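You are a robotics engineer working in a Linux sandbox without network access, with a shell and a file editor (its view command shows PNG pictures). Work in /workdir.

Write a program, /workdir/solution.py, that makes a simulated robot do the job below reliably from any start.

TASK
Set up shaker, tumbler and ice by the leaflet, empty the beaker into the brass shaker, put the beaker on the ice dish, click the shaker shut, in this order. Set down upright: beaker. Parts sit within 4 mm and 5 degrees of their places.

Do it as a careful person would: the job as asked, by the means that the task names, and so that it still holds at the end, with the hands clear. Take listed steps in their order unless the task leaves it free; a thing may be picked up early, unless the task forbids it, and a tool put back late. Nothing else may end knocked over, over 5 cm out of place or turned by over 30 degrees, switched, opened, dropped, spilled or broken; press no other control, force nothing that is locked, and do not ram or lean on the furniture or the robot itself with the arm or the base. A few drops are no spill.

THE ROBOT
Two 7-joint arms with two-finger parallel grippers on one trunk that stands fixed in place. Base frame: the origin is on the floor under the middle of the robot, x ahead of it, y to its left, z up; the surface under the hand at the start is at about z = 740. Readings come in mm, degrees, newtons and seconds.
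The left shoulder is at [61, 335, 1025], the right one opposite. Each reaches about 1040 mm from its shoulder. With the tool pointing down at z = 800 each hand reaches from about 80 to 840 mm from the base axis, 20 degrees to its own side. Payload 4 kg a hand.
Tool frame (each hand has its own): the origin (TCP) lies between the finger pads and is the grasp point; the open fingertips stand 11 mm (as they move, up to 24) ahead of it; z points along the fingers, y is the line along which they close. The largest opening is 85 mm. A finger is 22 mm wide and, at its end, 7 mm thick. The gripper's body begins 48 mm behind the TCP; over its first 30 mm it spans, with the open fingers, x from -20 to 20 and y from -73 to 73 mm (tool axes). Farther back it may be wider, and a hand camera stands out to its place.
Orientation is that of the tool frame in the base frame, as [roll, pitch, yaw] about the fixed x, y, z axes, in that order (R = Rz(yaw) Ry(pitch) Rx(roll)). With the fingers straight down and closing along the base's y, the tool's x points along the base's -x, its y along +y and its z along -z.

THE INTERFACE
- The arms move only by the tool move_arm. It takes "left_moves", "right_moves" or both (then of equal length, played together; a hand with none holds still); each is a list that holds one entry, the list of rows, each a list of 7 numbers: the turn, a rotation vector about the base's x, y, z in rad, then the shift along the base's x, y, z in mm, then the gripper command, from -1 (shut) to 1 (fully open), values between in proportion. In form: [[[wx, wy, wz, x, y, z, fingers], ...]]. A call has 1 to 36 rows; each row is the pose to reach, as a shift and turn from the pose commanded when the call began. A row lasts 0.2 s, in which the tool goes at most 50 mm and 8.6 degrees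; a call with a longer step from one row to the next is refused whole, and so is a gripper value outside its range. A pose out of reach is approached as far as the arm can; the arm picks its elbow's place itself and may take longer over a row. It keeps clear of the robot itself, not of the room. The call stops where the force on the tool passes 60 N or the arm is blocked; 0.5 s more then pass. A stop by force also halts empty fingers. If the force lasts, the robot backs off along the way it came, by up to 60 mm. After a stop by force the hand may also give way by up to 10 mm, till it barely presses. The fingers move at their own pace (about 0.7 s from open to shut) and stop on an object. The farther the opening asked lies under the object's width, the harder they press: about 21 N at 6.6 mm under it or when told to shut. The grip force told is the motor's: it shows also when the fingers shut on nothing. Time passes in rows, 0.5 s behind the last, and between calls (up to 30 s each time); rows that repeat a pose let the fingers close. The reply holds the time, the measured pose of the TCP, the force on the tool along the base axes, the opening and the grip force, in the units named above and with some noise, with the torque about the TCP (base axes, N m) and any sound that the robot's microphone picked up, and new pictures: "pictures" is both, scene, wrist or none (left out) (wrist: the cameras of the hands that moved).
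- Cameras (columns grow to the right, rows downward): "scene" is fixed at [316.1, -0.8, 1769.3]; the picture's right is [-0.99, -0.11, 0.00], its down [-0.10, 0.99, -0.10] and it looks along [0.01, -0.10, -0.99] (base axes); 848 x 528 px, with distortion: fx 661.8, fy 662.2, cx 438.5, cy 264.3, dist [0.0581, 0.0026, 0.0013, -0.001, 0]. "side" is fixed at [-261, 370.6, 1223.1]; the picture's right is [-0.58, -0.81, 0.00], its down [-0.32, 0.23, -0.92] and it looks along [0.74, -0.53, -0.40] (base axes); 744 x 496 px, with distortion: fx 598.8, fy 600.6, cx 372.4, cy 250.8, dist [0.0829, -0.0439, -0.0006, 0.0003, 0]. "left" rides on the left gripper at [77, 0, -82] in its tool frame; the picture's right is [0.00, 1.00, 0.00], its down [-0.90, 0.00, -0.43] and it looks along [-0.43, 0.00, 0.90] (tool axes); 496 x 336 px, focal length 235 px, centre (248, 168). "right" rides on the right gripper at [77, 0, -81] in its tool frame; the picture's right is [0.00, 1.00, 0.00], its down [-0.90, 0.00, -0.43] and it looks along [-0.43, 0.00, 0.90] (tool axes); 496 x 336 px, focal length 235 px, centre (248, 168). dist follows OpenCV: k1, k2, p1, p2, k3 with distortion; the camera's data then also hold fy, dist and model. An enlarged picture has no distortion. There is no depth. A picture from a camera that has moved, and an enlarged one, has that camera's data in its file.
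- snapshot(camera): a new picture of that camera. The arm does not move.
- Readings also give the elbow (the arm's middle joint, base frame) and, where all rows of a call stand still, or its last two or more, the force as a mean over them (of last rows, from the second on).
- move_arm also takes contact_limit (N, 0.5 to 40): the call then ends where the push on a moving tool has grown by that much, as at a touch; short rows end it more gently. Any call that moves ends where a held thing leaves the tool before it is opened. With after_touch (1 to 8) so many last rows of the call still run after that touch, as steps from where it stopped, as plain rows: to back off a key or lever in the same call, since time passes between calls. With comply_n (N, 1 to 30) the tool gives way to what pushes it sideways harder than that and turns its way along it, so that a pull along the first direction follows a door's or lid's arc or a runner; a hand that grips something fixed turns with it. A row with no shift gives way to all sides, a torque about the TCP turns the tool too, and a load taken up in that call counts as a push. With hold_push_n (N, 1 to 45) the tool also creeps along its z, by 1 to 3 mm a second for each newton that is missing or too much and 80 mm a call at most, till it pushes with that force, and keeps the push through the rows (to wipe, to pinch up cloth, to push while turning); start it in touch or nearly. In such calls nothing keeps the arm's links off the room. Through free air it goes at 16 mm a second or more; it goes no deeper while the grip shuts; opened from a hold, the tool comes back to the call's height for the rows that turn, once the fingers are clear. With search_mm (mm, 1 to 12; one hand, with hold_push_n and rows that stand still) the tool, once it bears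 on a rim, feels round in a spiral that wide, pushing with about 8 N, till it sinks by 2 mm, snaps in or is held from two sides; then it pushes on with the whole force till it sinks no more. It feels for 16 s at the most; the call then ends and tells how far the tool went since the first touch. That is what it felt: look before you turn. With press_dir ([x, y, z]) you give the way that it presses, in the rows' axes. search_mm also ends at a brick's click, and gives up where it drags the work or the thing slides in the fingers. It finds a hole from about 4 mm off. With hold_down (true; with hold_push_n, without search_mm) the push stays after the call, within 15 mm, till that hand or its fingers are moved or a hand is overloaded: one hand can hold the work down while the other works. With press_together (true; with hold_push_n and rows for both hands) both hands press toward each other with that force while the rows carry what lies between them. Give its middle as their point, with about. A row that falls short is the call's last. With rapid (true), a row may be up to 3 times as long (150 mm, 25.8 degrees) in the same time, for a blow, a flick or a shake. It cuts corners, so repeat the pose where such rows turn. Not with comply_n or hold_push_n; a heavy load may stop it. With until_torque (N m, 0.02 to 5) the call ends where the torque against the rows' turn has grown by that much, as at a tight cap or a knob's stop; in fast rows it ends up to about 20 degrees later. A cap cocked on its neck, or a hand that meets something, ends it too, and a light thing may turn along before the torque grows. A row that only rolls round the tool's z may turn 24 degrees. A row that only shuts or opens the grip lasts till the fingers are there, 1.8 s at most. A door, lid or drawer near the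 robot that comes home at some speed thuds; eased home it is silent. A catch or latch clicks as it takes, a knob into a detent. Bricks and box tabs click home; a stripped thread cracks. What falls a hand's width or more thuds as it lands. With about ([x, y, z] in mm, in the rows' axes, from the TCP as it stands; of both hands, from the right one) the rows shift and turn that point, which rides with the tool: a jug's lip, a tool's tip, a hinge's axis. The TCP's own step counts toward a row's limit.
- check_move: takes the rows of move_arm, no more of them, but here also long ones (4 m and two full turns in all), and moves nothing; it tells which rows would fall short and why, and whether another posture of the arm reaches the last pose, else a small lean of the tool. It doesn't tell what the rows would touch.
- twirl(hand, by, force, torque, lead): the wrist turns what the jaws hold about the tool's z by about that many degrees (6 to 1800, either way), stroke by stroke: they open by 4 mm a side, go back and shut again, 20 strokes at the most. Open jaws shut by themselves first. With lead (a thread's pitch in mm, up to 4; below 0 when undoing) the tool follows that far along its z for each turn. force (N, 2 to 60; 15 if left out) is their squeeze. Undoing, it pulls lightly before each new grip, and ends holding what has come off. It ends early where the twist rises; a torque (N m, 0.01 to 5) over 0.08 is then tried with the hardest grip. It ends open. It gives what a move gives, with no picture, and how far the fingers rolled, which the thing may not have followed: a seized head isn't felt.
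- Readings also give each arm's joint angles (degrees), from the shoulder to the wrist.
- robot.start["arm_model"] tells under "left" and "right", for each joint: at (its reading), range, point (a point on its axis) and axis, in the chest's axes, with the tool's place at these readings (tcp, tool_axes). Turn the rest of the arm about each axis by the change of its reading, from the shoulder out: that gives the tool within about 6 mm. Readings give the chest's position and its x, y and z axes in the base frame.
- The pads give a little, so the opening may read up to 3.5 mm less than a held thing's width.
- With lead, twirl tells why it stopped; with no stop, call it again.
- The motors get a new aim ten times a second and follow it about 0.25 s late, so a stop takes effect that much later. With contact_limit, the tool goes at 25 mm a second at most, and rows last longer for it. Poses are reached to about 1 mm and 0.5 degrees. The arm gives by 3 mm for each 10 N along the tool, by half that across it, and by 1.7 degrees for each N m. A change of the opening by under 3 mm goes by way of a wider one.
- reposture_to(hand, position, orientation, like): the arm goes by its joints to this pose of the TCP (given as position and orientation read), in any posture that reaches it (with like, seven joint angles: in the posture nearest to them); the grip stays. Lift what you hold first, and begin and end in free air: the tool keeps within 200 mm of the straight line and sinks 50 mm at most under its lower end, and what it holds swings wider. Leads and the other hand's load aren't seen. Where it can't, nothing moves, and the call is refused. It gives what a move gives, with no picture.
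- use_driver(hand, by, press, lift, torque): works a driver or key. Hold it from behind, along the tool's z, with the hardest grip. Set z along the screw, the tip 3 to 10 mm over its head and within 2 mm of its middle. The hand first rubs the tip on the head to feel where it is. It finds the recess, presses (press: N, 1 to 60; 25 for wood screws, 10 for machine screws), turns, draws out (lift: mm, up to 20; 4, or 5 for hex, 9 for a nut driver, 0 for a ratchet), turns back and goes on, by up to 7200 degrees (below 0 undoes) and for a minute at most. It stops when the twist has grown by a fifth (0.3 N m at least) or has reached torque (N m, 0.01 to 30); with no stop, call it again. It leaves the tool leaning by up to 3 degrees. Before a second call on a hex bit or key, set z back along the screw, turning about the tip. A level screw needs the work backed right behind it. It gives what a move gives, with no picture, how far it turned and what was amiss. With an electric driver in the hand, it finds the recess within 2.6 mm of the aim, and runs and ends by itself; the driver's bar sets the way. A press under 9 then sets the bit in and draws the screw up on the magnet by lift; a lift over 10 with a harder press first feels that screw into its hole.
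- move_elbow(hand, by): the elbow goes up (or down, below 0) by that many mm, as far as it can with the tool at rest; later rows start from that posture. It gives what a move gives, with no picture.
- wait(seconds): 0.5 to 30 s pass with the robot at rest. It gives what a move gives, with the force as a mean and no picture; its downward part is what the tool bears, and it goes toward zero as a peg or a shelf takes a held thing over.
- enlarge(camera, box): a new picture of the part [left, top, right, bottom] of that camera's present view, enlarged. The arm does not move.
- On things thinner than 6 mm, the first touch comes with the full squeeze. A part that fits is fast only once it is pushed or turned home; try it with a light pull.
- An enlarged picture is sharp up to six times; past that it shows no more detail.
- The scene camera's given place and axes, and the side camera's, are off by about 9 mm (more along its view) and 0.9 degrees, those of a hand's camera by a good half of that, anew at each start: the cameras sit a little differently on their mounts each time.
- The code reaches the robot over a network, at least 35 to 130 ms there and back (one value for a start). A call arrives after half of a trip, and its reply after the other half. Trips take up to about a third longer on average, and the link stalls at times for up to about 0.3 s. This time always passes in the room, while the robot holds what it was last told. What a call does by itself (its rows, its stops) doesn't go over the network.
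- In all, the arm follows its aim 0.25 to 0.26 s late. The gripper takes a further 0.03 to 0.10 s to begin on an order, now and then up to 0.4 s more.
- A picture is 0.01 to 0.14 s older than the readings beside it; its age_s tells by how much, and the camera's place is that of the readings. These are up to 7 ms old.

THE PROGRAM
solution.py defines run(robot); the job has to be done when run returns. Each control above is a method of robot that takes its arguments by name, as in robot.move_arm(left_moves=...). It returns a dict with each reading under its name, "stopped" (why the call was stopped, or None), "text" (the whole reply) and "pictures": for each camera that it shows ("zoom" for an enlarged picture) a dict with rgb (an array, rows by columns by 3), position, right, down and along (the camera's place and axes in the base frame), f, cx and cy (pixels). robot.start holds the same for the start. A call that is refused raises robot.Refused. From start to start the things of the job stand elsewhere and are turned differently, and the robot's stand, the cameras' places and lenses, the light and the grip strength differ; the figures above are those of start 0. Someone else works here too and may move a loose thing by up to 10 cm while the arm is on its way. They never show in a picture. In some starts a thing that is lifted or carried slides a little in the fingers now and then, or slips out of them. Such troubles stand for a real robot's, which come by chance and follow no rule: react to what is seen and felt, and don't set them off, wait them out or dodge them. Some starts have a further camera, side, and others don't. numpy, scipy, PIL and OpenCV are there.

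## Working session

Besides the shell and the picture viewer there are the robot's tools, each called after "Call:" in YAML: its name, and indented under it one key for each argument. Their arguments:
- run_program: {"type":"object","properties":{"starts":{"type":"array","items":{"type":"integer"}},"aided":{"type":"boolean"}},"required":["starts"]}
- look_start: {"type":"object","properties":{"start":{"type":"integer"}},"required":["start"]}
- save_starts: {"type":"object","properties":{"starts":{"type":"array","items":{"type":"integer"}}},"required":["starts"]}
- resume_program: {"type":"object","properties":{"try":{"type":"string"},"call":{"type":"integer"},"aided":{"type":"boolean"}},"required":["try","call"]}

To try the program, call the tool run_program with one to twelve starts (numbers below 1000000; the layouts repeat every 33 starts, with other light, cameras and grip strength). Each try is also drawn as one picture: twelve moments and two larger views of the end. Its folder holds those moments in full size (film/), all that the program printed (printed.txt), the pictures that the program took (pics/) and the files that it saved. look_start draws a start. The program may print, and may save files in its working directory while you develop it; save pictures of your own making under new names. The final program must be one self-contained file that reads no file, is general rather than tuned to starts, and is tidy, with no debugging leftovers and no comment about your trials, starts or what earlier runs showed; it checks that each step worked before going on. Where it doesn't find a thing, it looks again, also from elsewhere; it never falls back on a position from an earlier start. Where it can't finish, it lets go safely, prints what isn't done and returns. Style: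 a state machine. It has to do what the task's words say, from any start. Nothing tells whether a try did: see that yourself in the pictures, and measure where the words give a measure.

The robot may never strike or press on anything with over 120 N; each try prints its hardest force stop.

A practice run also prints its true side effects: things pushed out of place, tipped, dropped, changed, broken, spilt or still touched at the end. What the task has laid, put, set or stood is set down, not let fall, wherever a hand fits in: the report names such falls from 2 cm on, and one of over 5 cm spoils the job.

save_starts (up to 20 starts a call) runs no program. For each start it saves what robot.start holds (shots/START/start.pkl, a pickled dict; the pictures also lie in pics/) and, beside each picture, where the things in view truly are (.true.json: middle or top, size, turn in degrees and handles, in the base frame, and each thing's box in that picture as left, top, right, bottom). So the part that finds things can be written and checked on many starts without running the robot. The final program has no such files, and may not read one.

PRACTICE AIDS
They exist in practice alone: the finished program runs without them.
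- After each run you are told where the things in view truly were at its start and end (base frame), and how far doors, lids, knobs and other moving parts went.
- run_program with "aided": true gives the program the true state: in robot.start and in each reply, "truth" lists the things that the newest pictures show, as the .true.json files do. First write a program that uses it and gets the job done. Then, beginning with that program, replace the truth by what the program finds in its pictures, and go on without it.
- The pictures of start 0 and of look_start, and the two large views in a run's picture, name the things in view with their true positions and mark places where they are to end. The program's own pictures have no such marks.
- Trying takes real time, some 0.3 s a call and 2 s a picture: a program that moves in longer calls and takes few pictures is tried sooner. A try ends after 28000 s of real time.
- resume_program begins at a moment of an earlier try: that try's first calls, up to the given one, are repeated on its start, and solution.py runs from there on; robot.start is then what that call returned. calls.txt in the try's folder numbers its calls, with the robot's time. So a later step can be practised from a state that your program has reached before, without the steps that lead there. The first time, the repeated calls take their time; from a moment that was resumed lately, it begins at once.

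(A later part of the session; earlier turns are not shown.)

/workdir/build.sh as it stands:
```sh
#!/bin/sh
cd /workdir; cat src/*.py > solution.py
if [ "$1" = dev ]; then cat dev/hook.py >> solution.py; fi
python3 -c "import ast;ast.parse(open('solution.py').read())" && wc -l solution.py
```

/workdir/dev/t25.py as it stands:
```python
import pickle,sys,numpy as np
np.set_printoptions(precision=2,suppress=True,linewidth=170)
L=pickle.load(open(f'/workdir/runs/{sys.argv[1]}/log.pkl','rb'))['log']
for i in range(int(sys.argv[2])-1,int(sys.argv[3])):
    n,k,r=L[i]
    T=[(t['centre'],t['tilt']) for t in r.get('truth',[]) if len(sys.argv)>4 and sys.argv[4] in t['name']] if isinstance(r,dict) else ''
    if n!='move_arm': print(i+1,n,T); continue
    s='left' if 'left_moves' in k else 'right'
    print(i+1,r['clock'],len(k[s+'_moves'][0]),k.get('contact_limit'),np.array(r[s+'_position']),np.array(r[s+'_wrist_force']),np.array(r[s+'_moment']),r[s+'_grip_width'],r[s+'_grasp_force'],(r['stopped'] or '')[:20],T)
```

```bash
cd /workdir && cat dev/hook.py; cat dev/sum.py; ls runs | tail -20
```

```text
# ======== dev hook
import pickle, time, traceback
np.set_printoptions(precision=1, suppress=True, linewidth=200)
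_KIND={'brass shaker':'shaker','low tumbler':'tumbler','big ice cube':'cube','beaker':'beaker','ice dish':'dish','strainer insert':'strainer','domed shaker lid':'lid','shaker cap':'cap','slate stand':'stand','leaflet':'leaflet','shaker board':'board'}
_LOG=[]; _OUT=[]; _J=[None]; _TRUTH=[]
def _say(*a): _OUT.append(' '.join(str(x) for x in a))
class _Rec:
    def __init__(s,robot): s._r=robot; s.start=robot.start; s.Refused=robot.Refused
    def __getattr__(s,name):
        if name.startswith('__'): raise AttributeError(name)
        def f(**k):
            try: rep=getattr(s._r,name)(**k)
            except s.Refused as e:
                _LOG.append((name,k,str(e))); _say('   REFUSED',name,e); raise
            _LOG.append((name,k,{**rep,'pictures':{c:{a:b for a,b in p.items() if a!='rgb'} for c,p in (rep.get('pictures') or {}).items()}}))
            if rep.get('truth'): _TRUTH[:]=rep['truth']
            h=[l for l in rep.get('text','').splitlines() if 'heard' in l]
            st=rep.get('stopped')
            if name=='reposture_to': _say('   reposture',k['hand'])
            if name=='check_move' and 'every row is in reach' not in rep['text']: _say('   check:',rep['text'][:150].replace('\n',' '))
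            if h or (st and 'as much as was asked' not in st):
                side='left' if 'left_moves' in k else 'right'
                _say(f'   #{len(_LOG)}',(st or '')[:150].replace('the force on the tool changed by as much as was asked; the commanded pose now lies on the row','TOUCH')[:90],h,np.array(rep[side+'_position']),np.array(rep[side+'_wrist_force']),rep[side+'_grip_width'])
            return rep
        return f
def _err(kind,pose):
    c=pose(SHAPES[kind].middle); T=[t for t in _TRUTH if _KIND.get(t['name'])==kind]
    if not T: return f'{c} t{pose.tilt:.0f}'
    t=min(T,key=lambda t:np.linalg.norm(c-t['centre']))
    return f"err{c-t['centre']} t{pose.tilt:.0f}/{t['tilt']}"+(f" y{wrap(pose.yaw-t['yaw'],90):.0f}" if kind=='cube' else '')
def _wrap(cls,name,after):
    old=getattr(cls,name)
    def new(self,*a,**k):
        if cls is Job: _J[0]=self
        before=getattr(self,'held',None); r=None
        try:
            r=old(self,*a,**k); return r
        finally:
            try: after(self,r,before,*a)
            except Exception as e: _say('hook',name,repr(e))
    new.__name__=name; setattr(cls,name,new)
def _t(j): return f"[{j.link.reply.get('clock',0):.0f}s #{len(_LOG)}]"
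def _stock(j,r,b):
    _say(_t(j),'stock',' | '.join(f'{n} {t.score:.2f} {t.centre.round()} t{t.pose.tilt:.0f}' for n,t in j.scene.things.items() if n not in j.placed and n not in('board','unseen')))
_wrap(Job,'take_stock',_stock)
_wrap(Job,'examine_ice',lambda j,r,b:_say(_t(j),'ice',[(round(float(j.scene[n].score),2),_err('cube',j.scene[n].pose)) for n in CUBES]))
def _choose(j,r,b):
    if r==j.approach:
        p=j.scene[j.name].pose@j.grip; _say(_t(j),'choose',j.name,j.hand.arm.side,'grip',j.grip.p,f'head {heading_of(p):.0f} lean {angle_between(p.axis,-UP):.0f}')
_wrap(Job,'choose',_choose); _wrap(Job,'make_room',_choose)
_wrap(Hand,'calibrate',lambda h,r,b,*a:_say('calib',h.arm.side,h.mount.p,np.degrees(rotvec(h.mount.R)),r and r.p,r and round(r.yaw,2)))
_wrap(Hand,'recognise',lambda h,r,b,t,o:_say(f'  #{len(_LOG)} hover',f'{r.score:.2f}','moved',r.pose.p-t.pose.p,_err(t.kind,r.pose)))
_wrap(Hand,'look_at_held',lambda h,r,b:_say(f'  #{len(_LOG)} held {h.held.score:.2f} w{h.arm.width}','prior',_err(b.kind,h.arm.pose@b.pose),'fit',_err(b.kind,h.arm.pose@h.held.pose)))
_wrap(Hand,'ways_to_pour',lambda h,r,b,*a:_say('  pour',len(r),np.array(r[:1])))
_wrap(Hand,'look_past_held',lambda h,r,b,t,s:_say(f'     base {t.kind} {r.score:.2f}',r.pose.p-t.pose.p,_err(t.kind,r.pose)))
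_wrap(Job,'let_down',lambda j,r,b:_say(f'  #{len(_LOG)} down',j.hand.arm.pose.p-j.setting_pose().p,f'head {heading_of(j.hand.arm.pose):.0f} miss {j.misses}',j.hand.arm.force))
_FITS=[]; _BEST=[0]; _fp=fit_pose
def fit_pose(*a,**k):
    r=_fp(*a,**k); _FITS[:]=_FITS[-2:]+[r]
    if isinstance(a[0],CubeFromAbove): _BEST[0]=max(_BEST[0],r[1])
    return r
def _rel(j):
    bs=[t for t in _TRUTH if _KIND.get(t['name'])==j.step.base]
    if not bs: return ''
    return [(*(np.array(t['centre'])-[*bs[0]['centre'][:2],0]).astype(int).tolist(),t['tilt']%90) for t in _TRUTH if t['name']=='big ice cube' and level_gap(np.array(t['centre']),np.array(bs[0]['centre']))<20]
def _ice(j,r,b):
    t=j.scene.things.get(j.name)
    _say(_t(j),' ice check',t and t.pose.p-j.target.pose.p,f'rim {_FITS[-1][1]:.2f} best {_BEST[0]:.2f}','true',_rel(j))
_wrap(Job,'check_ice',_ice)
def _check(j,r,b):
    _BEST[0]=0
    if j.target.entered: return
    wd='dish' in (j.step.kind,j.step.base) and _WD[0]; _WD[0]=False
    (flat,s),(free,s2)=_FITS[:2] if wd else _FITS[1:]; k=kind_of(j.name)
    if wd: _say(f'     dish {_FITS[2][1]:.2f}',_err('dish',_FITS[2][0]),'rel',(flat.p-_FITS[2][0].p)[:2])
    _say(_t(j),f' check {s:.2f} off',flat.p-j.target.pose.p,_err(k,flat),f'free {s2:.2f}',_err(k,free))
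_wrap(Job,'check',_check)
_WD=[False]
_wrap(Job,'measure_dish',lambda j,r,b,*a:_WD.__setitem__(0,True))
import io,zlib,base64
_CK=[]
class _P(pickle.Pickler):
    def persistent_id(s,o):
        if isinstance(o,_Rec): return 'robot'
        if isinstance(o,type) and globals().get(o.__name__) is o: return 'c:'+o.__name__
        if isinstance(o,Step) and o in STEPS: return 's:%d'%STEPS.index(o)
        for k,v in SHAPES.items():
            if o is v: return 'h:'+k
        if isinstance(o,np.ndarray) and o.size>20000: return 'z:'+repr((o.shape,str(o.dtype)))
def _loads(data,robot):
    class U(pickle.Unpickler):
        def persistent_load(s,i):
            return robot if i=='robot' else globals()[i[2:]] if i[0]=='c' else STEPS[int(i[2:])] if i[0]=='s' else SHAPES[i[2:]] if i[0]=='h' else np.zeros(*eval(i[2:]))
    return U(io.BytesIO(zlib.decompress(data))).load()
def _state(name):
    old=getattr(Job,name)
    def new(j):
        v,j.views=j.views,[]; f=io.BytesIO()
        try: _P(f).dump(j); _CK.append((len(_LOG),name,j.name,zlib.compress(f.getvalue())))
        finally: j.views=v
        return old(j)
    new.__name__=name; setattr(Job,name,new)
for _n in ('choose','approach','grasp','pour','carry','let_down','release','check','recover','look_again','finish'): _state(_n)
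RESUME=None
_print=print
def print(*a): _say(*a)
def run(robot):
    t0=time.time()
    try:
        if RESUME:
            j=_loads(base64.b64decode(RESUME[1]),_Rec(robot)); j.link.reply={**j.link.reply,**robot.start}
            _LOG.extend([('x',{},{})]*RESUME[2])
            for k,v in RESUME[3].items(): setattr(j,k,v)
            Job.survey=lambda s:getattr(s,RESUME[0]); j.run()
        else: Job(_Rec(robot)).run()
    except Exception: _say(traceback.format_exc())
    open('log.txt','w').write('\n'.join(_OUT)+'\n')
    pickle.dump({'start':{k:v for k,v in robot.start.items()},'log':_LOG,'ck':_CK},open('log.pkl','wb'))
    import resource
    _print('\n'.join(l[:70] for l in _OUT if l.startswith(('Trouble','Not','The','Traceback')))[-300:], f'real {time.time()-t0:.0f} mem {resource.getrusage(0).ru_maxrss>>10}')
import sys,re,glob
for d in sorted(glob.glob(f'/workdir/runs/{sys.argv[1]}_start*')):
    try: L=open(d+'/log.txt').read().splitlines()
    except: print(d,'no log'); continue
    out=[];cur=None;miss=0
    for l in L:
        m=re.search(r'choose (\w+)( \d)? (l|r)',l)
        if m: cur=m.group(1)[:3]+'-'+m.group(3)
        m=re.search(r'miss (\d+)',l)
        if m: miss=max(miss,int(m.group(1)))
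        if l.startswith('Done'):
            if miss: out.append(f'{cur}:{miss}')
            miss=0
    hov=[float(x) for l in L for x in re.findall(r'hover (\d\.\d+)',l)]; held=[float(x) for l in L for x in re.findall(r'held (\d\.\d+)',l)]; ck=[float(x) for l in L for x in re.findall(r'check (\d\.\d+)',l)]
    print(d.split('/')[-1],'miss',out,'repost',sum('reposture ' in l for l in L),'refused',sum('REFUSED' in l for l in L),'chk',sum('check:' in l for l in L),'min hover',min(hov or [0]),'held',min(held or [0]),'check',min(ck or [0]),'stock',sum('stock' in l for l in L))

Beaker goal follows the dish (centre of its floor). Truth 'yaw' of a tilted shaker is not its axis azimuth. Shaker inside is dark grey.
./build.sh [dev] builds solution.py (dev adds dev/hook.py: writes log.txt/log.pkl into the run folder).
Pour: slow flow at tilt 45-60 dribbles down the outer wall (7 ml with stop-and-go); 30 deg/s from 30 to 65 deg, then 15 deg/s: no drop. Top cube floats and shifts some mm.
028_start129
028_start82
028_start98
028_start99
029_start108
029_start113
029_start114
029_start117
029_start118
029_start119
029_start120
029_start131
030_start131
031_start108
031_start113
031_start114
031_start117
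031_start118
031_start119
031_start120
```

```bash
cd /workdir && ./build.sh dev
```

```text
2230 solution.py
```

Call:
run_program:
  starts: [138,139,140,144,149,154,155]
  aided: true

```text
start 138: the program ran to its end; ended at 520 s after 352 calls; force stops 0; side effects: none; picture: runs/032_start138/film.png
truly, at the start (base frame, mm): brass shaker middle [663.0, 41.0, 799.0], turned -82.0 degrees; low tumbler middle [647.0, -237.0, 781.0], turned -47.0 degrees; big ice cube middle [455.0, 221.0, 768.0], turned -2.0 degrees; big ice cube middle [452.0, 179.0, 768.0], turned 5.0 degrees; big ice cube middle [441.0, 128.0, 772.0], turned 13.0 degrees; beaker middle [613.0, 242.0, 806.0], turned 57.0 degrees; ice dish middle [464.0, 116.0, 754.0], turned 12.0 degrees; strainer insert middle [447.0, -447.0, 753.0], turned -51.0 degrees; domed shaker lid middle [653.0, -105.0, 775.0], turned -148.0 degrees; shaker cap middle [666.0, -353.0, 752.0], turned -139.0 degrees
truly, at the end (base frame, mm): brass shaker middle [520.0, -22.0, 817.0], turned -104.0 degrees; low tumbler middle [520.0, -125.0, 794.0], turned -64.0 degrees; big ice cube middle [523.0, -22.0, 780.0], turned 0.0 degrees; big ice cube middle [521.0, -22.0, 817.0], turned 0.0 degrees; big ice cube middle [519.0, -124.0, 784.0], turned 0.0 degrees; beaker middle [464.0, 117.0, 810.0], turned 39.0 degrees; ice dish middle [464.0, 116.0, 754.0], turned 12.0 degrees; strainer insert middle [520.0, -22.0, 882.0], turned -51.0 degrees; domed shaker lid middle [520.0, -22.0, 896.0], turned -145.0 degrees; shaker cap middle [520.0, -22.0, 919.0], turned -145.0 degrees
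The job is done. real 571 mem 355

start 139: the program ran to its end; ended at 578 s after 387 calls; force stops 0; side effects: none; picture: runs/032_start139/film.png
truly, at the start (base frame, mm): brass shaker middle [551.0, 149.0, 809.0], turned 178.0 degrees; low tumbler middle [596.0, -110.0, 782.0], turned -122.0 degrees; big ice cube middle [405.0, 270.0, 768.0], turned -3.0 degrees; big ice cube middle [405.0, 208.0, 768.0], turned 4.0 degrees; big ice cube middle [398.0, 156.0, 772.0], turned 42.0 degrees; beaker middle [562.0, 279.0, 806.0], turned 77.0 degrees; ice dish middle [381.0, 145.0, 754.0], turned -176.0 degrees; strainer insert middle [511.0, -336.0, 763.0], turned -107.0 degrees; domed shaker lid middle [464.0, -189.0, 779.0], turned -164.0 degrees; shaker cap middle [378.0, -52.0, 762.0], turned -87.0 degrees; slate stand middle [468.0, -20.0, 760.0], turned -90.0 degrees
truly, at the end (base frame, mm): brass shaker middle [470.0, 28.0, 817.0], turned -137.0 degrees; low tumbler middle [467.0, -75.0, 794.0], turned -162.0 degrees; big ice cube middle [469.0, 22.0, 780.0], turned -47.0 degrees; big ice cube middle [470.0, 23.0, 817.0], turned -68.0 degrees; big ice cube middle [467.0, -73.0, 784.0], turned 92.0 degrees; beaker middle [382.0, 144.0, 810.0], turned 68.0 degrees; ice dish middle [381.0, 145.0, 754.0], turned -176.0 degrees; strainer insert middle [470.0, 28.0, 882.0], turned -107.0 degrees; domed shaker lid middle [470.0, 28.0, 896.0], turned -163.0 degrees; shaker cap middle [470.0, 28.0, 919.0], turned -142.0 degrees
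Trouble: there is still drink in the beaker
The job is done. real 1656 mem 355

start 140: the program ran to its end; ended at 623 s after 405 calls; force stops 0; side effects: none; picture: runs/032_start140/film.png
truly, at the start (base frame, mm): brass shaker middle [466.0, 160.0, 809.0], turned -90.0 degrees; low tumbler middle [478.0, -263.0, 786.0], turned -90.0 degrees; big ice cube middle [355.0, 270.0, 768.0], turned -3.0 degrees; big ice cube middle [355.0, 208.0, 768.0], turned 4.0 degrees; big ice cube middle [355.0, 146.0, 768.0], turned -1.0 degrees; beaker middle [426.0, 262.0, 806.0], turned -15.0 degrees; ice dish middle [343.0, 367.0, 744.0], turned 173.0 degrees; strainer insert middle [568.0, -113.0, 753.0], turned -87.0 degrees; domed shaker lid middle [291.0, -332.0, 775.0], turned -170.0 degrees; shaker cap middle [390.0, -343.0, 762.0], turned 82.0 degrees; slate stand middle [418.0, -20.0, 760.0], turned -90.0 degrees; shaker board middle [418.0, -20.0, 745.0], turned -90.0 degrees
truly, at the end (base frame, mm): brass shaker middle [420.0, 28.0, 817.0], turned -90.0 degrees; low tumbler middle [417.0, -74.0, 794.0], turned -90.0 degrees; big ice cube middle [416.0, -74.0, 784.0], turned 94.0 degrees; big ice cube middle [418.0, 25.0, 817.0], turned 0.0 degrees; big ice cube middle [419.0, 26.0, 780.0], turned 0.0 degrees; beaker middle [342.0, 367.0, 800.0], turned -23.0 degrees; ice dish middle [343.0, 367.0, 744.0], turned 173.0 degrees; strainer insert middle [420.0, 28.0, 882.0], turned -87.0 degrees; domed shaker lid middle [420.0, 28.0, 896.0], turned -172.0 degrees; shaker cap middle [420.0, 28.0, 919.0], turned 85.0 degrees
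The job is done. real 629 mem 467

start 144: the program ran to its end; ended at 560 s after 382 calls; force stops 0; side effects: none; picture: runs/032_start144/film.png
truly, at the start (base frame, mm): brass shaker middle [519.0, 39.0, 809.0], turned -140.0 degrees; low tumbler middle [560.0, -319.0, 776.0], turned -94.0 degrees; big ice cube middle [353.0, 120.0, 776.0], turned -3.0 degrees; big ice cube middle [353.0, 58.0, 776.0], turned 4.0 degrees; big ice cube middle [358.0, -3.0, 777.0], turned -1.0 degrees; beaker middle [427.0, 212.0, 796.0], turned 75.0 degrees; ice dish middle [325.0, 89.0, 754.0], turned -90.0 degrees; strainer insert middle [365.0, -538.0, 754.0], turned 92.0 degrees; domed shaker lid middle [277.0, -437.0, 775.0], turned -175.0 degrees; shaker cap middle [433.0, -455.0, 762.0], turned -19.0 degrees; slate stand middle [418.0, -170.0, 760.0], turned -90.0 degrees; shaker board middle [418.0, -170.0, 745.0], turned -90.0 degrees
truly, at the end (base frame, mm): brass shaker middle [417.0, -123.0, 817.0], turned -156.0 degrees; low tumbler middle [418.0, -223.0, 794.0], turned -93.0 degrees; big ice cube middle [418.0, -222.0, 784.0], turned -8.0 degrees; big ice cube middle [411.0, -123.0, 780.0], turned 0.0 degrees; big ice cube middle [411.0, -123.0, 817.0], turned 1.0 degrees; beaker middle [326.0, 88.0, 810.0], turned 90.0 degrees; ice dish middle [325.0, 89.0, 754.0], turned -90.0 degrees; strainer insert middle [416.0, -123.0, 882.0], turned 95.0 degrees; domed shaker lid middle [417.0, -123.0, 896.0], turned -176.0 degrees; shaker cap middle [417.0, -123.0, 919.0], turned -20.0 degrees
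The job is done. real 598 mem 462

start 149: the program ran to its end; ended at 695 s after 486 calls; force stops 0; side effects: none; picture: runs/032_start149/film.png
truly, at the start (base frame, mm): brass shaker middle [548.0, 72.0, 809.0], turned -78.0 degrees; low tumbler middle [589.0, -284.0, 783.0], turned 107.0 degrees; big ice cube middle [404.0, 172.0, 776.0], turned -3.0 degrees; big ice cube middle [408.0, 82.0, 768.0], turned 2.0 degrees; big ice cube middle [405.0, 45.0, 768.0], turned 0.0 degrees; beaker middle [568.0, 251.0, 796.0], turned -96.0 degrees; ice dish middle [425.0, 214.0, 754.0], turned -82.0 degrees; strainer insert middle [585.0, -169.0, 761.0], turned 82.0 degrees; domed shaker lid middle [515.0, -487.0, 774.0], turned -172.0 degrees; shaker cap middle [319.0, -419.0, 752.0], turned -5.0 degrees; slate stand middle [468.0, -120.0, 760.0], turned -90.0 degrees; shaker board middle [468.0, -120.0, 745.0], turned -90.0 degrees
truly, at the end (base frame, mm): brass shaker middle [468.0, -71.0, 817.0], turned -79.0 degrees; low tumbler middle [469.0, -173.0, 794.0], turned 92.0 degrees; big ice cube middle [468.0, -172.0, 784.0], turned 3.0 degrees; big ice cube middle [467.0, -71.0, 817.0], turned 0.0 degrees; big ice cube middle [465.0, -71.0, 780.0], turned -1.0 degrees; beaker middle [425.0, 190.0, 810.0], turned -124.0 degrees; ice dish middle [425.0, 189.0, 754.0], turned -83.0 degrees; strainer insert middle [468.0, -71.0, 882.0], turned 83.0 degrees; domed shaker lid middle [468.0, -71.0, 896.0], turned -174.0 degrees; shaker cap middle [468.0, -71.0, 919.0], turned -10.0 degrees
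Trouble: there is no room to handle the cube
Trouble: the lid slipped out of the fingers
The job is done. real 720 mem 431

start 154: the program ran to its end; ended at 603 s after 364 calls; force stops 0; side effects: none; picture: runs/032_start154/film.png
truly, at the start (base frame, mm): brass shaker middle [592.0, 204.0, 802.0], turned -139.0 degrees; low tumbler middle [540.0, -73.0, 783.0], turned -115.0 degrees; big ice cube middle [355.0, 320.0, 772.0], turned -3.0 degrees; big ice cube middle [355.0, 258.0, 772.0], turned 4.0 degrees; big ice cube middle [355.0, 196.0, 772.0], turned -1.0 degrees; beaker middle [470.0, 405.0, 796.0], turned 136.0 degrees; ice dish middle [355.0, 258.0, 754.0], turned -90.0 degrees; strainer insert middle [282.0, -168.0, 759.0], turned 122.0 degrees; domed shaker lid middle [356.0, -337.0, 774.0], turned -153.0 degrees; shaker cap middle [285.0, -53.0, 752.0], turned 41.0 degrees; slate stand middle [418.0, 30.0, 760.0], turned -90.0 degrees; shaker board middle [418.0, 30.0, 745.0], turned -90.0 degrees
truly, at the end (base frame, mm): brass shaker middle [416.0, 78.0, 817.0], turned 78.0 degrees; low tumbler middle [417.0, -23.0, 794.0], turned -162.0 degrees; big ice cube middle [417.0, 77.0, 780.0], turned -1.0 degrees; big ice cube middle [415.0, 78.0, 817.0], turned 0.0 degrees; big ice cube middle [417.0, -21.0, 784.0], turned 0.0 degrees; beaker middle [355.0, 257.0, 810.0], turned 122.0 degrees; ice dish middle [355.0, 258.0, 754.0], turned -90.0 degrees; strainer insert middle [416.0, 78.0, 882.0], turned 118.0 degrees; domed shaker lid middle [416.0, 78.0, 896.0], turned -147.0 degrees; shaker cap middle [416.0, 78.0, 919.0], turned -19.0 degrees
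The job is done. real 607 mem 355

start 155: the program ran to its end; ended at 957 s after 714 calls; force stops 0; side effects: none; picture: runs/032_start155/film.png
truly, at the start (base frame, mm): brass shaker middle [516.0, 60.0, 809.0], turned -90.0 degrees; low tumbler middle [572.0, -201.0, 786.0], turned 95.0 degrees; big ice cube middle [430.0, 167.0, 768.0], turned -161.0 degrees; big ice cube middle [435.0, 115.0, 768.0], turned -161.0 degrees; big ice cube middle [405.0, 46.0, 768.0], turned -1.0 degrees; beaker middle [518.0, 238.0, 796.0], turned -76.0 degrees; ice dish middle [349.0, 91.0, 752.0], turned 84.0 degrees; strainer insert middle [570.0, -364.0, 763.0], turned 115.0 degrees; domed shaker lid middle [435.0, -467.0, 776.0], turned -17.0 degrees; shaker cap middle [348.0, -171.0, 758.0], turned 81.0 degrees
truly, at the end (base frame, mm): brass shaker middle [467.0, -72.0, 817.0], turned -90.0 degrees; low tumbler middle [467.0, -173.0, 794.0], turned 48.0 degrees; big ice cube middle [467.0, -173.0, 784.0], turned 125.0 degrees; big ice cube middle [467.0, -72.0, 817.0], turned 3.0 degrees; big ice cube middle [468.0, -72.0, 780.0], turned 1.0 degrees; beaker middle [311.0, 93.0, 800.0], turned -117.0 degrees; ice dish middle [312.0, 97.0, 744.0], turned 84.0 degrees; strainer insert middle [468.0, -72.0, 882.0], turned 112.0 degrees; domed shaker lid middle [467.0, -72.0, 896.0], turned -19.0 degrees; shaker cap middle [467.0, -72.0, 919.0], turned 82.0 degrees
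Trouble: the fingers do not hold the dish as they should
Trouble: the beaker is not at its place
Trouble: the beaker is not at its place
Trouble: the beaker is not at its place
The job is done. real 973 mem 355
```

```bash
cd /workdir && python3 dev/sum.py 032; grep -n "" runs/032_start155/log.txt | sed -n '/third cube in the tumbler/,/stood on the dish/p' | cut -c1-260
```

```text
032_start138 miss ['tum-r:2'] repost 7 refused 0 chk 2 min hover 0.52 held 0.5 check 0.56 stock 1
032_start139 miss [] repost 8 refused 0 chk 1 min hover 0.52 held 0.58 check 0.54 stock 2
032_start140 miss [] repost 9 refused 0 chk 2 min hover 0.49 held 0.57 check 0.56 stock 2
032_start144 miss [] repost 5 refused 0 chk 2 min hover 0.55 held 0.58 check 0.53 stock 2
032_start149 miss [] repost 9 refused 0 chk 2 min hover 0.49 held 0.61 check 0.54 stock 4
032_start154 miss ['sha-l:2'] repost 10 refused 0 chk 1 min hover 0.54 held 0.58 check 0.56 stock 1
032_start155 miss [] repost 19 refused 0 chk 4 min hover 0.49 held 0.59 check 0.54 stock 9
51:Done: the third cube in the tumbler
52:[287s #213] choose dish left grip [ 0.   0.  16.5] head 264 lean 7
53:  #216 hover 0.60 moved [-2.9 -0.  -0. ] err[-0.  -1.3  1.5] t7/9
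54:  #218 hover 0.52 moved [-2.9  0.1 -0. ] err[-0.  -1.2  1.5] t7/9
55:Trouble: the fingers do not hold the dish as they should
56:   #222 stopped in row 3 (left hand): the held thing left the tool; the commanded pose is now the  [] [344.1  89.3 780.5] [-0.6 -0.1  0.1] 0.0
57:[312s #240] stock stand 1.00 [ 467. -120.  760.] t0 | leaflet 0.55 [741. -43. 806.] t0 | beaker 0.57 [518. 238. 795.] t0 | lid 0.59 [ 435. -467.  778.] t9 | strainer 0.56 [ 570. -364.  763.] t0 | cap 0.53 [ 348. -171.  757.] t15 | dish 0.40 [311.  96. 744.]
58:   reposture left
59:     dish 0.49 err[-0.4 -0.2  0.5] t0/0 rel [-0.9 -0.5]
60:[336s #248]  check 0.54 off [ 0.   0.3 -0. ] err[-1.4 -0.7  0.5] t0/0 free 0.69 err[-1.6 -0.5 -1.8] t0/0
61:Done: the ice dish lying level
62:  pour 44 [[ -0. 225.  14.]]
63:[336s #248] choose beaker left grip [ 0.  0. 62.] head 255 lean 65
64:  #251 hover 0.67 moved [ 0.7 -0.4  0. ] err[ 0.9 -0.3 -1.2] t0/0
65:  #253 hover 0.64 moved [ 0.6 -0.7  0. ] err[ 0.7 -0.7 -1.2] t0/0
66:  #258 held 0.66 w55.8 prior err[ 0.1 -0.4 -0.9] t1/0 fit err[ 1.8 -0.3 -0.6] t1/0
67:  pour 43 [[ -0. 225.  14.]]
68:  #262 held 0.66 w55.8 prior err[ 1.3 -0.5 -0.3] t0/1 fit err[ 0.2 -0.  -1.6] t1/1
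69:  #268 held 0.64 w55.8 prior err[ 0.3 -0.7 -2.2] t0/1 fit err[ 0.3 -0.8 -2.7] t0/1
70:  #269 held 0.65 w55.8 prior err[ 0.3 -0.8 -2.7] t0/1 fit err[ 0.4 -0.6 -2.1] t0/1
71:  #272 held 0.67 w55.8 prior err[ 0.7 -0.1 -1.9] t0/1 fit err[ 1.3 -0.4 -0.2] t0/1
72:     base dish 0.38 [2.3 2.3 0. ] err[1.8 2.1 0.5] t0/0
73:  #276 down [-0.4  0.9  0.4] head 234 miss 0 [ 0.5 -0.5  0.1]
74:   reposture left
75:Trouble: the beaker is not at its place
76:     dish 0.37 err[-0.5  0.3  0.5] t0/0 rel [-0.3  0.4]
77:[416s #286]  check 0.60 off [-0.4  0.9 -0. ] err[ 1.2 -0.3 -0.4] t0/0 free 0.62 err[ 1.3 -0.2 -0.7] t0/0
78:   reposture left
79:[439s #306] stock stand 1.00 [ 467. -120.  760.] t0 | leaflet 0.55 [741. -43. 806.] t0 | lid 0.59 [ 435. -467.  778.] t9 | strainer 0.56 [ 570. -364.  763.] t0 | cap 0.53 [ 348. -171.  757.] t15 | beaker 0.64 [310.  97. 796.] t0
80:   reposture left
81:[480s #358] stock stand 1.00 [ 467. -120.  760.] t0 | leaflet 0.55 [741. -43. 806.] t0 | lid 0.59 [ 435. -467.  778.] t9 | strainer 0.56 [ 570. -364.  763.] t0 | cap 0.53 [ 348. -171.  757.] t15 | beaker 0.64 [310.  97. 796.] t0
82:[487s #360] choose beaker left grip [ 0.  0. 62.] head 204 lean 65
83:   check: left hand would fall short: row 9, 10 (row 9: joint 6, 7 at its end (1 is at the shoulder); short by 3.0 mm and 13.0 degrees; another posture of the a
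84:   reposture left
85:  #366 hover 0.60 moved [-0.9 -0.8  0. ] err[-0.5 -1.5 -4.3] t0/0
86:  #368 hover 0.54 moved [-2.5 -1.3  0. ] err[-2.1 -2.  -4.3] t0/0
87:  #373 held 0.74 w54.2 prior err[-2.8 -0.6 -3.7] t0/0 fit err[ 1.1 -0.6 -0.7] t0/0
88:  #376 held 0.72 w54.2 prior err[ 0.7 -0.9 -1.7] t0/0 fit err[ 0.8 -0.6 -1.1] t0/0
89:     base dish 0.24 [0. 0. 0.] err[-1.5 -0.8  0.5] t0/0
90:  #380 down [-0.5 -0.6 -0.4] head 205 miss 0 [-0.3  0.3  0.1]
91:   reposture left
92:Trouble: the beaker is not at its place
93:     dish 0.37 err[-0.5  0.2  0.5] t0/0 rel [-1.9 -1. ]
94:[543s #390]  check 0.60 off [-0.8 -0.  -0. ] err[ 0.7 -0.8 -0.4] t0/0 free 0.62 err[ 0.7 -0.8 -1.3] t0/0
95:   reposture left
96:[566s #410] stock stand 1.00 [ 467. -120.  760.] t0 | leaflet 0.55 [741. -43. 806.] t0 | lid 0.59 [ 435. -467.  778.] t9 | strainer 0.56 [ 570. -364.  763.] t0 | cap 0.53 [ 348. -171.  757.] t15 | beaker 0.68 [309.  96. 796.] t0
97:   reposture left
98:[608s #462] stock stand 1.00 [ 467. -120.  760.] t0 | leaflet 0.55 [741. -43. 806.] t0 | lid 0.59 [ 435. -467.  778.] t9 | strainer 0.56 [ 570. -364.  763.] t0 | cap 0.53 [ 348. -171.  757.] t15 | beaker 0.68 [309.  96. 796.] t0
99:[617s #464] choose beaker left grip [ 0.  0. 62.] head 195 lean 65
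100:   check: left hand would fall short: row 9, 10 (row 9: joint 6, 7 at its end (1 is at the shoulder); short by 58.0 mm and 27.0 degrees; another posture of the 
101:   reposture left
102:  #470 hover 0.57 moved [-2.8 -0.6 -0. ] err[-2.8 -1.9 -4.3] t0/0
103:  #472 hover 0.54 moved [-3.5 -0.7  0. ] err[-3.5 -2.  -4.3] t0/0
104:  #477 held 0.70 w55.2 prior err[-3.9 -1.2 -4.1] t0/0 fit err[ 1.5 -0.8 -1.2] t0/0
105:  #480 held 0.72 w55.2 prior err[ 1.5 -1.3 -0.3] t0/0 fit err[ 1.3 -1.1 -0.4] t0/0
106:     base dish 0.30 [0. 0. 0.] err[ 1.2 -1.   0.5] t0/0
107:  #484 down [ 0.3  1.  -0.1] head 204 miss 0 [-0.1  0.3  0.2]
108:   reposture left
109:   reposture left
110:Trouble: the beaker is not at its place
111:     dish 0.43 err[-0.6  0.3  0.5] t0/0 rel [ 2.1 -0.1]
112:[681s #496]  check 0.63 off [ 0.3  1.2 -0. ] err[ 0.5 -0.8 -0.3] t0/0 free 0.63 err[ 0.4 -0.8 -0.7] t0/0
113:[694s #514] stock stand 1.00 [ 467. -120.  760.] t0 | leaflet 0.55 [741. -43. 806.] t0 | lid 0.59 [ 435. -467.  778.] t9 | strainer 0.56 [ 570. -364.  763.] t0 | cap 0.53 [ 348. -171.  757.] t15 | beaker 0.63 [313.  98. 800.] t0
114:   reposture left
115:   reposture right
116:[741s #568] stock stand 1.00 [ 467. -120.  760.] t0 | leaflet 0.55 [741. -43. 806.] t0 | lid 0.59 [ 435. -467.  778.] t9 | strainer 0.56 [ 570. -364.  763.] t0 | cap 0.53 [ 348. -171.  757.] t15 | beaker 0.63 [313.  98. 800.] t0
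117:[766s #606] stock stand 1.00 [ 467. -120.  760.] t0 | leaflet 0.55 [741. -43. 806.] t0 | lid 0.59 [ 435. -467.  778.] t9 | strainer 0.56 [ 570. -364.  763.] t0 | cap 0.53 [ 348. -171.  757.] t15 | beaker 0.63 [313.  98. 800.] t0
118:[766s #606] choose beaker left grip [ 0.  0. 62.] head 234 lean 65
119:   reposture left
120:  #611 hover 0.74 moved [ 0.1 -0.3 -0. ] err[ 0.3 -0.6 -0.1] t0/0
121:  #613 hover 0.72 moved [ 0.1 -0.5 -0. ] err[ 0.4 -0.8 -0.1] t0/0
122:  #618 held 0.72 w54.6 prior err[-0.7  0.3 -0.3] t0/0 fit err[ 0.4 -0.1 -1.2] t0/0
123:  #621 held 0.68 w54.6 prior err[ 0.3 -1.1 -0.7] t0/0 fit err[ 0.5 -0.8 -0. ] t1/0
124:     base dish 0.41 [0. 0. 0.] err[ 0.5 -4.3  0.5] t0/0
125:  #625 down [-0.6 -0.7  0.3] head 234 miss 0 [0.  0.  0.5]
126:   reposture left
127:[829s #635]  check 0.59 off [-0.7 -0.4 -0. ] err[ 0.8 -0.8 -0.4] t0/0 free 0.62 err[ 0.9 -0.7 -1. ] t0/0
128:Done: the beaker emptied into the shaker and stood on the dish
```

```bash
cd /workdir && grep -n "" runs/032_start139/log.txt | sed -n '/first cube in the shaker/,$p' | cut -c1-230
```

```text
36:Done: the first cube in the shaker
37:[248s #172] choose cube 3 left grip [ 0.  0. 47.] head -86 lean 0
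38:  #175 hover 0.64 moved [-0.8 -1.8 -0. ] err[ 0.9 -1.5  0.5] t0/0 y0
39:  #180 held 0.70 w36.7 prior err[ 0.3 -1.4  0.2] t0/0 y0 fit err[ 0.8  0.  -2.1] t0/0 y0
40:  #183 held 0.78 w36.7 prior err[ 0.9 -0.4 -2.3] t0/0 y0 fit err[ 1.2 -0.3 -1.5] t0/0 y0
41:     base shaker 0.52 [ 0.2 -0.1  0. ] err[ 1.2 -1.  -0.5] t0/0
42:  #188 down [-0.2  0.6  0. ] head -90 miss 0 [-0.9 -0.1 -0.2]
43:[276s #194]  ice check [-0.3  0.  -0. ] rim 0.71 best 0.79 true [(0, -2, 780, 0), (0, 0, 817, 0)]
44:Done: the second cube in the shaker
45:[276s #194] choose cube 1 left grip [ 0.  0. 47.] head 222 lean 1
46:  #197 hover 0.74 moved [-0.7 -0.3  0. ] err[ 0.3 -0.3 -0.5] t1/0 y1
47:  #202 held 0.73 w36.9 prior err[-0.8 -0.3 -1.6] t1/0 y0 fit err[-0.2 -0.5 -1.4] t1/0 y0
48:  #205 held 0.73 w36.9 prior err[0.9 0.1 2.6] t0/3 y0 fit err[ 1.3 -1.5 -0.1] t0/3 y0
49:     base tumbler 0.65 [ 0.9 -0.4 -0. ] err[ 1.5 -1.1 -0.4] t0/0
50:  #210 down [-0.9  1.2 -0.3] head -90 miss 0 [-0.8 -0.2  0.1]
51:[303s #216]  ice check [-0.4  1.7 -0. ] rim 0.79 best 0.66 true [(0, 2, 784, 0)]
52:Done: the third cube in the tumbler
53:     dish 0.62 err[ 1.6 -0.4  0.5] t0/0 rel [ 0.5 -0.2]
54:[310s #222]  check 0.66 off [ 1.3 -0.1 -0. ] err[ 2.1 -0.6  0.5] t0/0 free 0.77 err[ 1.8 -0.8  1.3] t4/0
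55:Done: the ice dish lying level
56:  pour 27 [[-15. 240.  14.]]
57:[310s #222] choose beaker left grip [ 0.  0. 62.] head 255 lean 65
58:  #225 hover 0.71 moved [-0.2 -0.2  0. ] err[ 1.2 -0.4 -0.3] t0/0
59:  #227 hover 0.69 moved [-0.4 -0.1  0. ] err[ 1.  -0.2 -0.3] t0/0
60:  #232 held 0.72 w56.4 prior err[-0.1 -0.2 18.7] t0/0 fit err[ 0.8 -0.5  0. ] t0/0
61:  pour 23 [[-15. 240.  14.]]
62:  #236 held 0.74 w56.4 prior err[ 0.9 -0.4  0.1] t0/0 fit err[1.  0.4 0.2] t0/0
63:  #242 held 0.70 w56.4 prior err[ 5.   9.  -0.6] t0/15 fit err[ 1.6  4.  -3. ] t6/15
64:Trouble: there is still drink in the beaker
65:  #244 held 0.72 w56.4 prior err[ 2.6  4.2 -3.1] t6/15 fit err[ 2.7  4.4 -3.1] t6/15
66:  #247 held 0.76 w56.4 prior err[ 1.4  5.3 -2.6] t0/8 fit err[ 1.2  2.4 -0.5] t6/8
67:  #250 down [ 0.3 -0.2  1.2] head 255 miss 0 [-0.1  0.  -0.2]
68:[380s #270] stock stand 1.00 [468. -20. 760.] t0 | leaflet 0.54 [763. -46. 806.] t0 | lid 0.56 [ 465. -189.  779.] t0 | strainer 0.57 [ 512. -337.  763.] t0 | cap 0.60 [379. -52. 762.] t0 | beaker 0.73 [558. 274. 806.] t0
69:  pour 26 [[-15. 240.  14.]]
70:[380s #270] choose beaker left grip [ 0.  0. 62.] head 255 lean 65
71:  #273 hover 0.76 moved [-0.2 -0.3  0. ] err[ 0.7 -0.5 -0.3] t0/0
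72:  #275 hover 0.75 moved [-0.4 -0.  -0. ] err[ 0.5 -0.3 -0.4] t0/0
73:  #280 held 0.74 w55.4 prior err[-0.1  0.4 -0.1] t0/0 fit err[ 0.8  0.3 -0. ] t0/0
74:  pour 27 [[-15. 240.  14.]]
75:  #284 held 0.74 w55.4 prior err[ 0.9 -0.2 -0.1] t0/0 fit err[1.  0.7 0.4] t0/0
76:  #290 held 0.74 w55.4 prior err[ 0.7  0.4 -0.3] t0/0 fit err[ 1.  -0.  -0.3] t0/0
77:  #291 held 0.73 w55.4 prior err[ 2.  -0.  -0.3] t0/0 fit err[ 1.7 -0.2 -0.7] t0/0
78:  #294 held 0.73 w55.4 prior err[ 1.1 -0.3 -0.2] t0/0 fit err[ 0.6 -0.4 -0. ] t0/0
79:     base dish 0.37 [ 0.  -0.2 -0. ] err[ 1.6 -0.5  0.5] t0/0
80:  #298 down [ 0.  -0.5  0.5] head 244 miss 0 [ 0.2  0.1 -0.6]
81:   reposture left
82:   reposture left
83:     dish 0.49 err[ 1.8 -0.4  0.5] t0/0 rel [ 0.4 -0.9]
84:[461s #310]  check 0.67 off [ 0.6 -0.9  0. ] err[ 1.2 -0.2 -0.3] t0/0 free 0.67 err[ 1.2 -0.2 -0.4] t0/0
85:Done: the beaker emptied into the shaker and stood on the dish
86:[467s #312] choose strainer right grip [ 0.  0. 35.] head 15 lean 0
87:  #315 hover 0.74 moved [-0.7 -0.5  0. ] err[-0.1 -1.2  0.5] t0/0
88:  #320 held 0.65 w15.7 prior err[-0.3  0.1  0.5] t0/0 fit err[-0.4 -0.9  0.9] t0/0
89:  #323 held 0.68 w15.7 prior err[-0.7 -0.5  0.5] t0/0 fit err[-0.7 -0.3  0.1] t0/0
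90:     base shaker 0.52 [-1.3  0.3  0. ] err[-0.1 -0.7 -0.5] t0/0
91:  #327 down [-0.2  0.5  3.6] head 15 miss 0 [-0.2 -0.9  0.5]
92:[496s #335]  check 0.72 off [0.2 0.4 0. ] err[ 0.1 -0.3 -0.2] t0/0 free 0.74 err[ 0.  -0.4  0.3] t0/0
93:Done: the strainer in the shaker
94:[496s #335] choose lid right grip [ 0.  0. 62.] head 60 lean 0
95:  #338 hover 0.60 moved [-0.6 -0.7  0. ] err[ 0.1 -0.9  0. ] t0/0
96:  #343 held 0.66 w39.5 prior err[-0.8 -0.6  0.1] t0/0 fit err[-0.2 -1.3 -0.6] t0/0
97:  #346 held 0.58 w39.5 prior err[-0.2 -1.4 -0.5] t0/0 fit err[ 0.2 -0.8  0.7] t1/0
98:     base shaker 0.59 [ 0.6  0.1 -0. ] err[ 0.5 -0.6 -0.5] t0/0
99:  #350 down [0.3 0.3 2.5] head 60 miss 0 [-0.6 -0.2  0.9]
100:   #351 stopped in row 16 (right hand): TOUCH's line, as far along as  ['heard: snap'] [470.   28.2 928.1] [-0.3 -1.2  1.1] 39.5
101:[532s #360]  check 0.54 off [-0.  -0.2  0. ] err[ 0.5 -0.7 -0.2] t0/0 free 0.61 err[ 0.3 -0.9  1.1] t0/0
102:Done: the lid clicked on
103:[532s #360] choose cap right grip [ 0.  0. 32.] head 180 lean 0
104:  #363 hover 0.67 moved [-0.3 -0.1  0. ] err[ 0.8 -0.5 -0.2] t0/0
105:  #368 held 0.78 w46.8 prior err[ 1.1 -0.  -0.4] t0/0 fit err[ 0.9 -0.5 -0.5] t0/0
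106:  #371 held 0.77 w46.8 prior err[-0.6 -1.3  0.3] t0/0 fit err[-0.1 -1.5 -0.1] t0/0
107:     base lid 0.56 [-0.5 -0.5  0. ] err[-0.  -1.2 -0.2] t0/0
108:  #375 down [-0.2 -0.1  1.4] head 120 miss 0 [0.2 1.1 0.9]
109:   #376  ['heard: snap'] [470.   27.7 928.8] [-0.5  0.5 10.9] 46.4
110:[574s #385]  check 0.73 off [0.1 0.4 0. ] err[ 0.1 -0.8 -0.3] t0/0 free 0.72 err[ 0.  -0.8 -0.2] t0/0
111:Done: the cap clicked on
112:The job is done.
```

```bash
cd /workdir && cat dev/lib.py; cat dev/res.py; python3 dev/t25.py 032_start155 216 224 | cut -c1-330; ls runs/032_start155/pics | head -5; ls runs/032_start155/pics | wc -l
```

```text
import pickle,glob,time,sys,os
for _f in sorted(glob.glob('/workdir/src/*.py')): exec(compile(open(_f).read(),_f,'exec'))
np.set_printoptions(precision=2,suppress=True,linewidth=170)
def load(path):
    d=pickle.load(open(path,'rb'))
    for p in d['pics']: p['rgb']=cv2.imdecode(p['png'],1)[:,:,::-1].copy()
    return d
def draw(view,shape,pose,im=None,col=(0,255,0),sc=1):
    if im is None: im=cv2.resize(view.rgb[:,:,::-1],None,fx=sc,fy=sc,interpolation=cv2.INTER_CUBIC)
    P,T=shape.outline(pose.local(view.camera.p))
    for u in view.project(pose(P))[0]:
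        u=(u+.5)*sc-.5
        if abs(u).max()<5000: cv2.circle(im,tuple(int(a) for a in np.round(u*16)),12,col,-1,cv2.LINE_AA,4)
    return im
def mont(ims,n,out='v/a.png'):
    H=max(i.shape[0] for i in ims);W=max(i.shape[1] for i in ims)
    ims=[cv2.copyMakeBorder(i,0,H-i.shape[0],0,W-i.shape[1],0) for i in ims]
    while len(ims)%n: ims.append(ims[0]*0)
    cv2.imwrite(out,np.vstack([np.hstack(ims[i:i+n]) for i in range(0,len(ims),n)]))

def stitch(tiles):
    p=dict(tiles[0]); p['rgb']=np.hstack([np.vstack([tiles[0]['rgb'],tiles[1]['rgb']]),np.vstack([tiles[2]['rgb'],tiles[3]['rgb']])]); return p
KIND={'brass shaker':'shaker','low tumbler':'tumbler','big ice cube':'cube','beaker':'beaker','ice dish':'dish','strainer insert':'strainer','domed shaker lid':'lid','shaker cap':'cap','slate stand':'stand','leaflet':'leaflet','shaker board':'board'}
def prepare(s):
    d=load(f'data/s{s}.pkl'); st=Pose(*d['stand0']) if 'stand0' in d else Pose([518,-70,770],turn(UP,90)); st=st.at_height(750)
    views=[];ice=[]
    for side in HANDS:
        m=Pose();V=[];raw=[]
        for i in range(6):
            p=stitch([p for p in d['pics'] if p['tag']==f'tile{i}' and p.get('side')==side]); v=View(p,m); v.hidden=finger_mask(v,Pose(*p['tool']),p['width'],7); V.append(v); raw.append(p)
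        st,sc=fit_mount(SHAPES['stand'],st,V)
        for v,p in zip(V,raw): v.hidden=finger_mask(v,Pose(*p['tool']),p['width'],2.5)
        views+=V
        for p in d['pics']:
            if p.get('side')==side and p['tag'][:-1]=='ice':
                v=View(p,m); v.hidden=finger_mask(v,Pose(*p['tool']),p['width'],2.5); ice.append(v)
    T={}
    for t in d['truth']:
        if not any(np.linalg.norm(np.array(t['centre'])-u['centre'])<5 for u in T.get(KIND[t['name']],[])): T.setdefault(KIND[t['name']],[]).append(t)
    return st,views,ice,T
def crop(v,things,r,size=240):
    u,z=v.project(things[0].centre); h=v.f*r/z
    if not v.shows(u): return None
    sc=size/(2*h); M=np.array([[sc,0,size/2-sc*u[0]],[0,sc,size/2-sc*u[1]]]); im=cv2.warpAffine(v.rgb[:,:,::-1],M,(size,size),flags=cv2.INTER_CUBIC)
    for t in things:
      P,_=t.shape.outline(t.pose.local(v.camera.p)); U=v.project(t.pose(P))[0]
      for w in U[v.shows(U)]: cv2.circle(im,tuple(int(a) for a in np.round((M@[*w,1])*16)),10,(0,255,0),-1,cv2.LINE_AA,4)
    return im

import io,zlib
def loads(data):
    class U(pickle.Unpickler):
        def persistent_load(s,i):
            return None if i=='robot' else globals()[i[2:]] if i[0]=='c' else STEPS[int(i[2:])] if i[0]=='s' else SHAPES[i[2:]] if i[0]=='h' else np.zeros(*eval(i[2:]))
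    return U(io.BytesIO(zlib.decompress(data))).load()
class Run:
    """All enlarged pictures of a run, with tool pose, truth and the state they were taken in."""
    def __init__(s,name):
        s.name=name; L=pickle.load(open(f'/workdir/runs/{name}/log.pkl','rb')); s.L=L; s.ck=L.get('ck',[])
        files=sorted(glob.glob(f'/workdir/runs/{name}/pics/*_zoom.png'),key=lambda f:int(f.split('/')[-1].split('_')[0])); s.shots=[]; last=dict(L['start'])
        for i,(n,k,r) in enumerate(L['log']):
            if isinstance(r,str): continue
            last.update(r)
            if n=='enlarge' and k['camera'] in HANDS:
                side=k['camera']; ck=[c for c in s.ck if c[0]<=i]
                s.shots.append(dict(call=i+1,side=side,file=files[len(s.shots)] if len(s.shots)<len(files) else None,pic=r['pictures']['zoom'],box=k['box'],truth=r.get('truth',[]),width=last[side+'_grip_width'],
                    tool=Pose(last[side+'_position'],Rotation.from_euler('xyz',last[side+'_orientation'],degrees=True).as_matrix()),ck=ck[-1] if ck else None,state=ck[-1][1] if ck else 'survey'))
        s.job=loads(s.ck[0][3]) if s.ck else None
        s.mount={a:getattr(s.job,a).mount for a in HANDS} if s.job else {a:Pose() for a in HANDS}
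    def picture(s,shot): return dict(shot['pic'],rgb=cv2.imread(shot['file'])[:,:,::-1].copy())
    def view(s,shot,margin=2.5):
        v=View(s.picture(shot),s.mount[shot['side']]); v.hidden=finger_mask(v,shot['tool'],shot['width'],margin); return v
    def wide(s,four,margin=7):
        P=[s.picture(a) for a in four]; p=dict(P[0],rgb=np.vstack([np.hstack([P[0]['rgb'],P[1]['rgb']]),np.hstack([P[2]['rgb'],P[3]['rgb']])]))
        v=View(p,s.mount[four[0]['side']]); v.hidden=finger_mask(v,four[0]['tool'],four[0]['width'],margin); v.shot=four[0]; return v
    def survey(s,side):
        A=[a for a in s.shots if a['side']==side][:24]; return [s.wide(A[i:i+4]) for i in range(0,24,4)]
def true_of(shot,kind,near):
    T=[t for t in shot['truth'] if KIND.get(t['name'])==kind]
    return min(T,key=lambda t:np.linalg.norm(np.array(t['centre'])-near)) if T else None
def held_view(d):
    v=View(d['pic'],Pose(*d['mount'])); tool=Pose(*d['tool']); v.hidden=finger_mask(v,tool,d['width'],2.5); v.told=tool.inverse()@v.told
    return v,Pose(*d['grip']).inverse(),tool.local(np.array(d['truth']['centre'],float))
BETWEEN_PADS=[4, 0.3, 4, 0.5, 5, 0.5]
"""res.py RUN            list checkpoints;  res.py RUN CALL STATE  build solution.py resuming there"""
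import pickle,sys,os,base64
L=pickle.load(open(f'/workdir/runs/{sys.argv[1]}/log.pkl','rb'))
if len(sys.argv)==2: print(' '.join(f'{c}:{n}' + (f'({w})' if n=='approach' else '') for c,n,w,d in L['ck']))
else:
    c,n,w,d=[k for k in L['ck'] if k[0]==int(sys.argv[2]) and k[1]==sys.argv[3]][0]
    os.system('/workdir/build.sh dev')
    open('/workdir/solution.py','a').write(f'\nRESUME=({n!r},{base64.b64encode(d)!r},{c},{sys.argv[4] if len(sys.argv)>4 else {}})\n')
216 enlarge []
217 292.4 2 None [340.4  89.9 834.8] [-0.8  0.1  0.1] [ 0.01  0.04 -0.01] 85.2 0.1  []
218 enlarge []
219 293.5 2 None [338.1  89.3 823.4] [-1.   0.3  0.4] [-0.01 -0.04  0.  ] 85.2 0.0  []
220 296.4 2 3 [345.6  89.1 766.3] [0.  0.  0.4] [-0.01  0.02  0.  ] 85.2 0.0  []
221 298.5 1 None [349.5  86.5 778.1] [ 2.9  0.3 25.8] [ 0.28 -0.2  -0.01] 0.0 21.9  []
222 299.6 6 None [344.1  89.3 780.5] [-0.6 -0.1  0.1] [-0.02  0.04  0.  ] 0.0 25.2 stopped in row 3 (le []
223 check_move []
224 304.6 21 None [328.9  78.3 959.3] [-1.2  0.2  0.5] [ 0.04 -0.05  0.02] 85.0 0.1  []
000_left.json
000_left.png
000_right.json
000_right.png
000_scene.json
614
```

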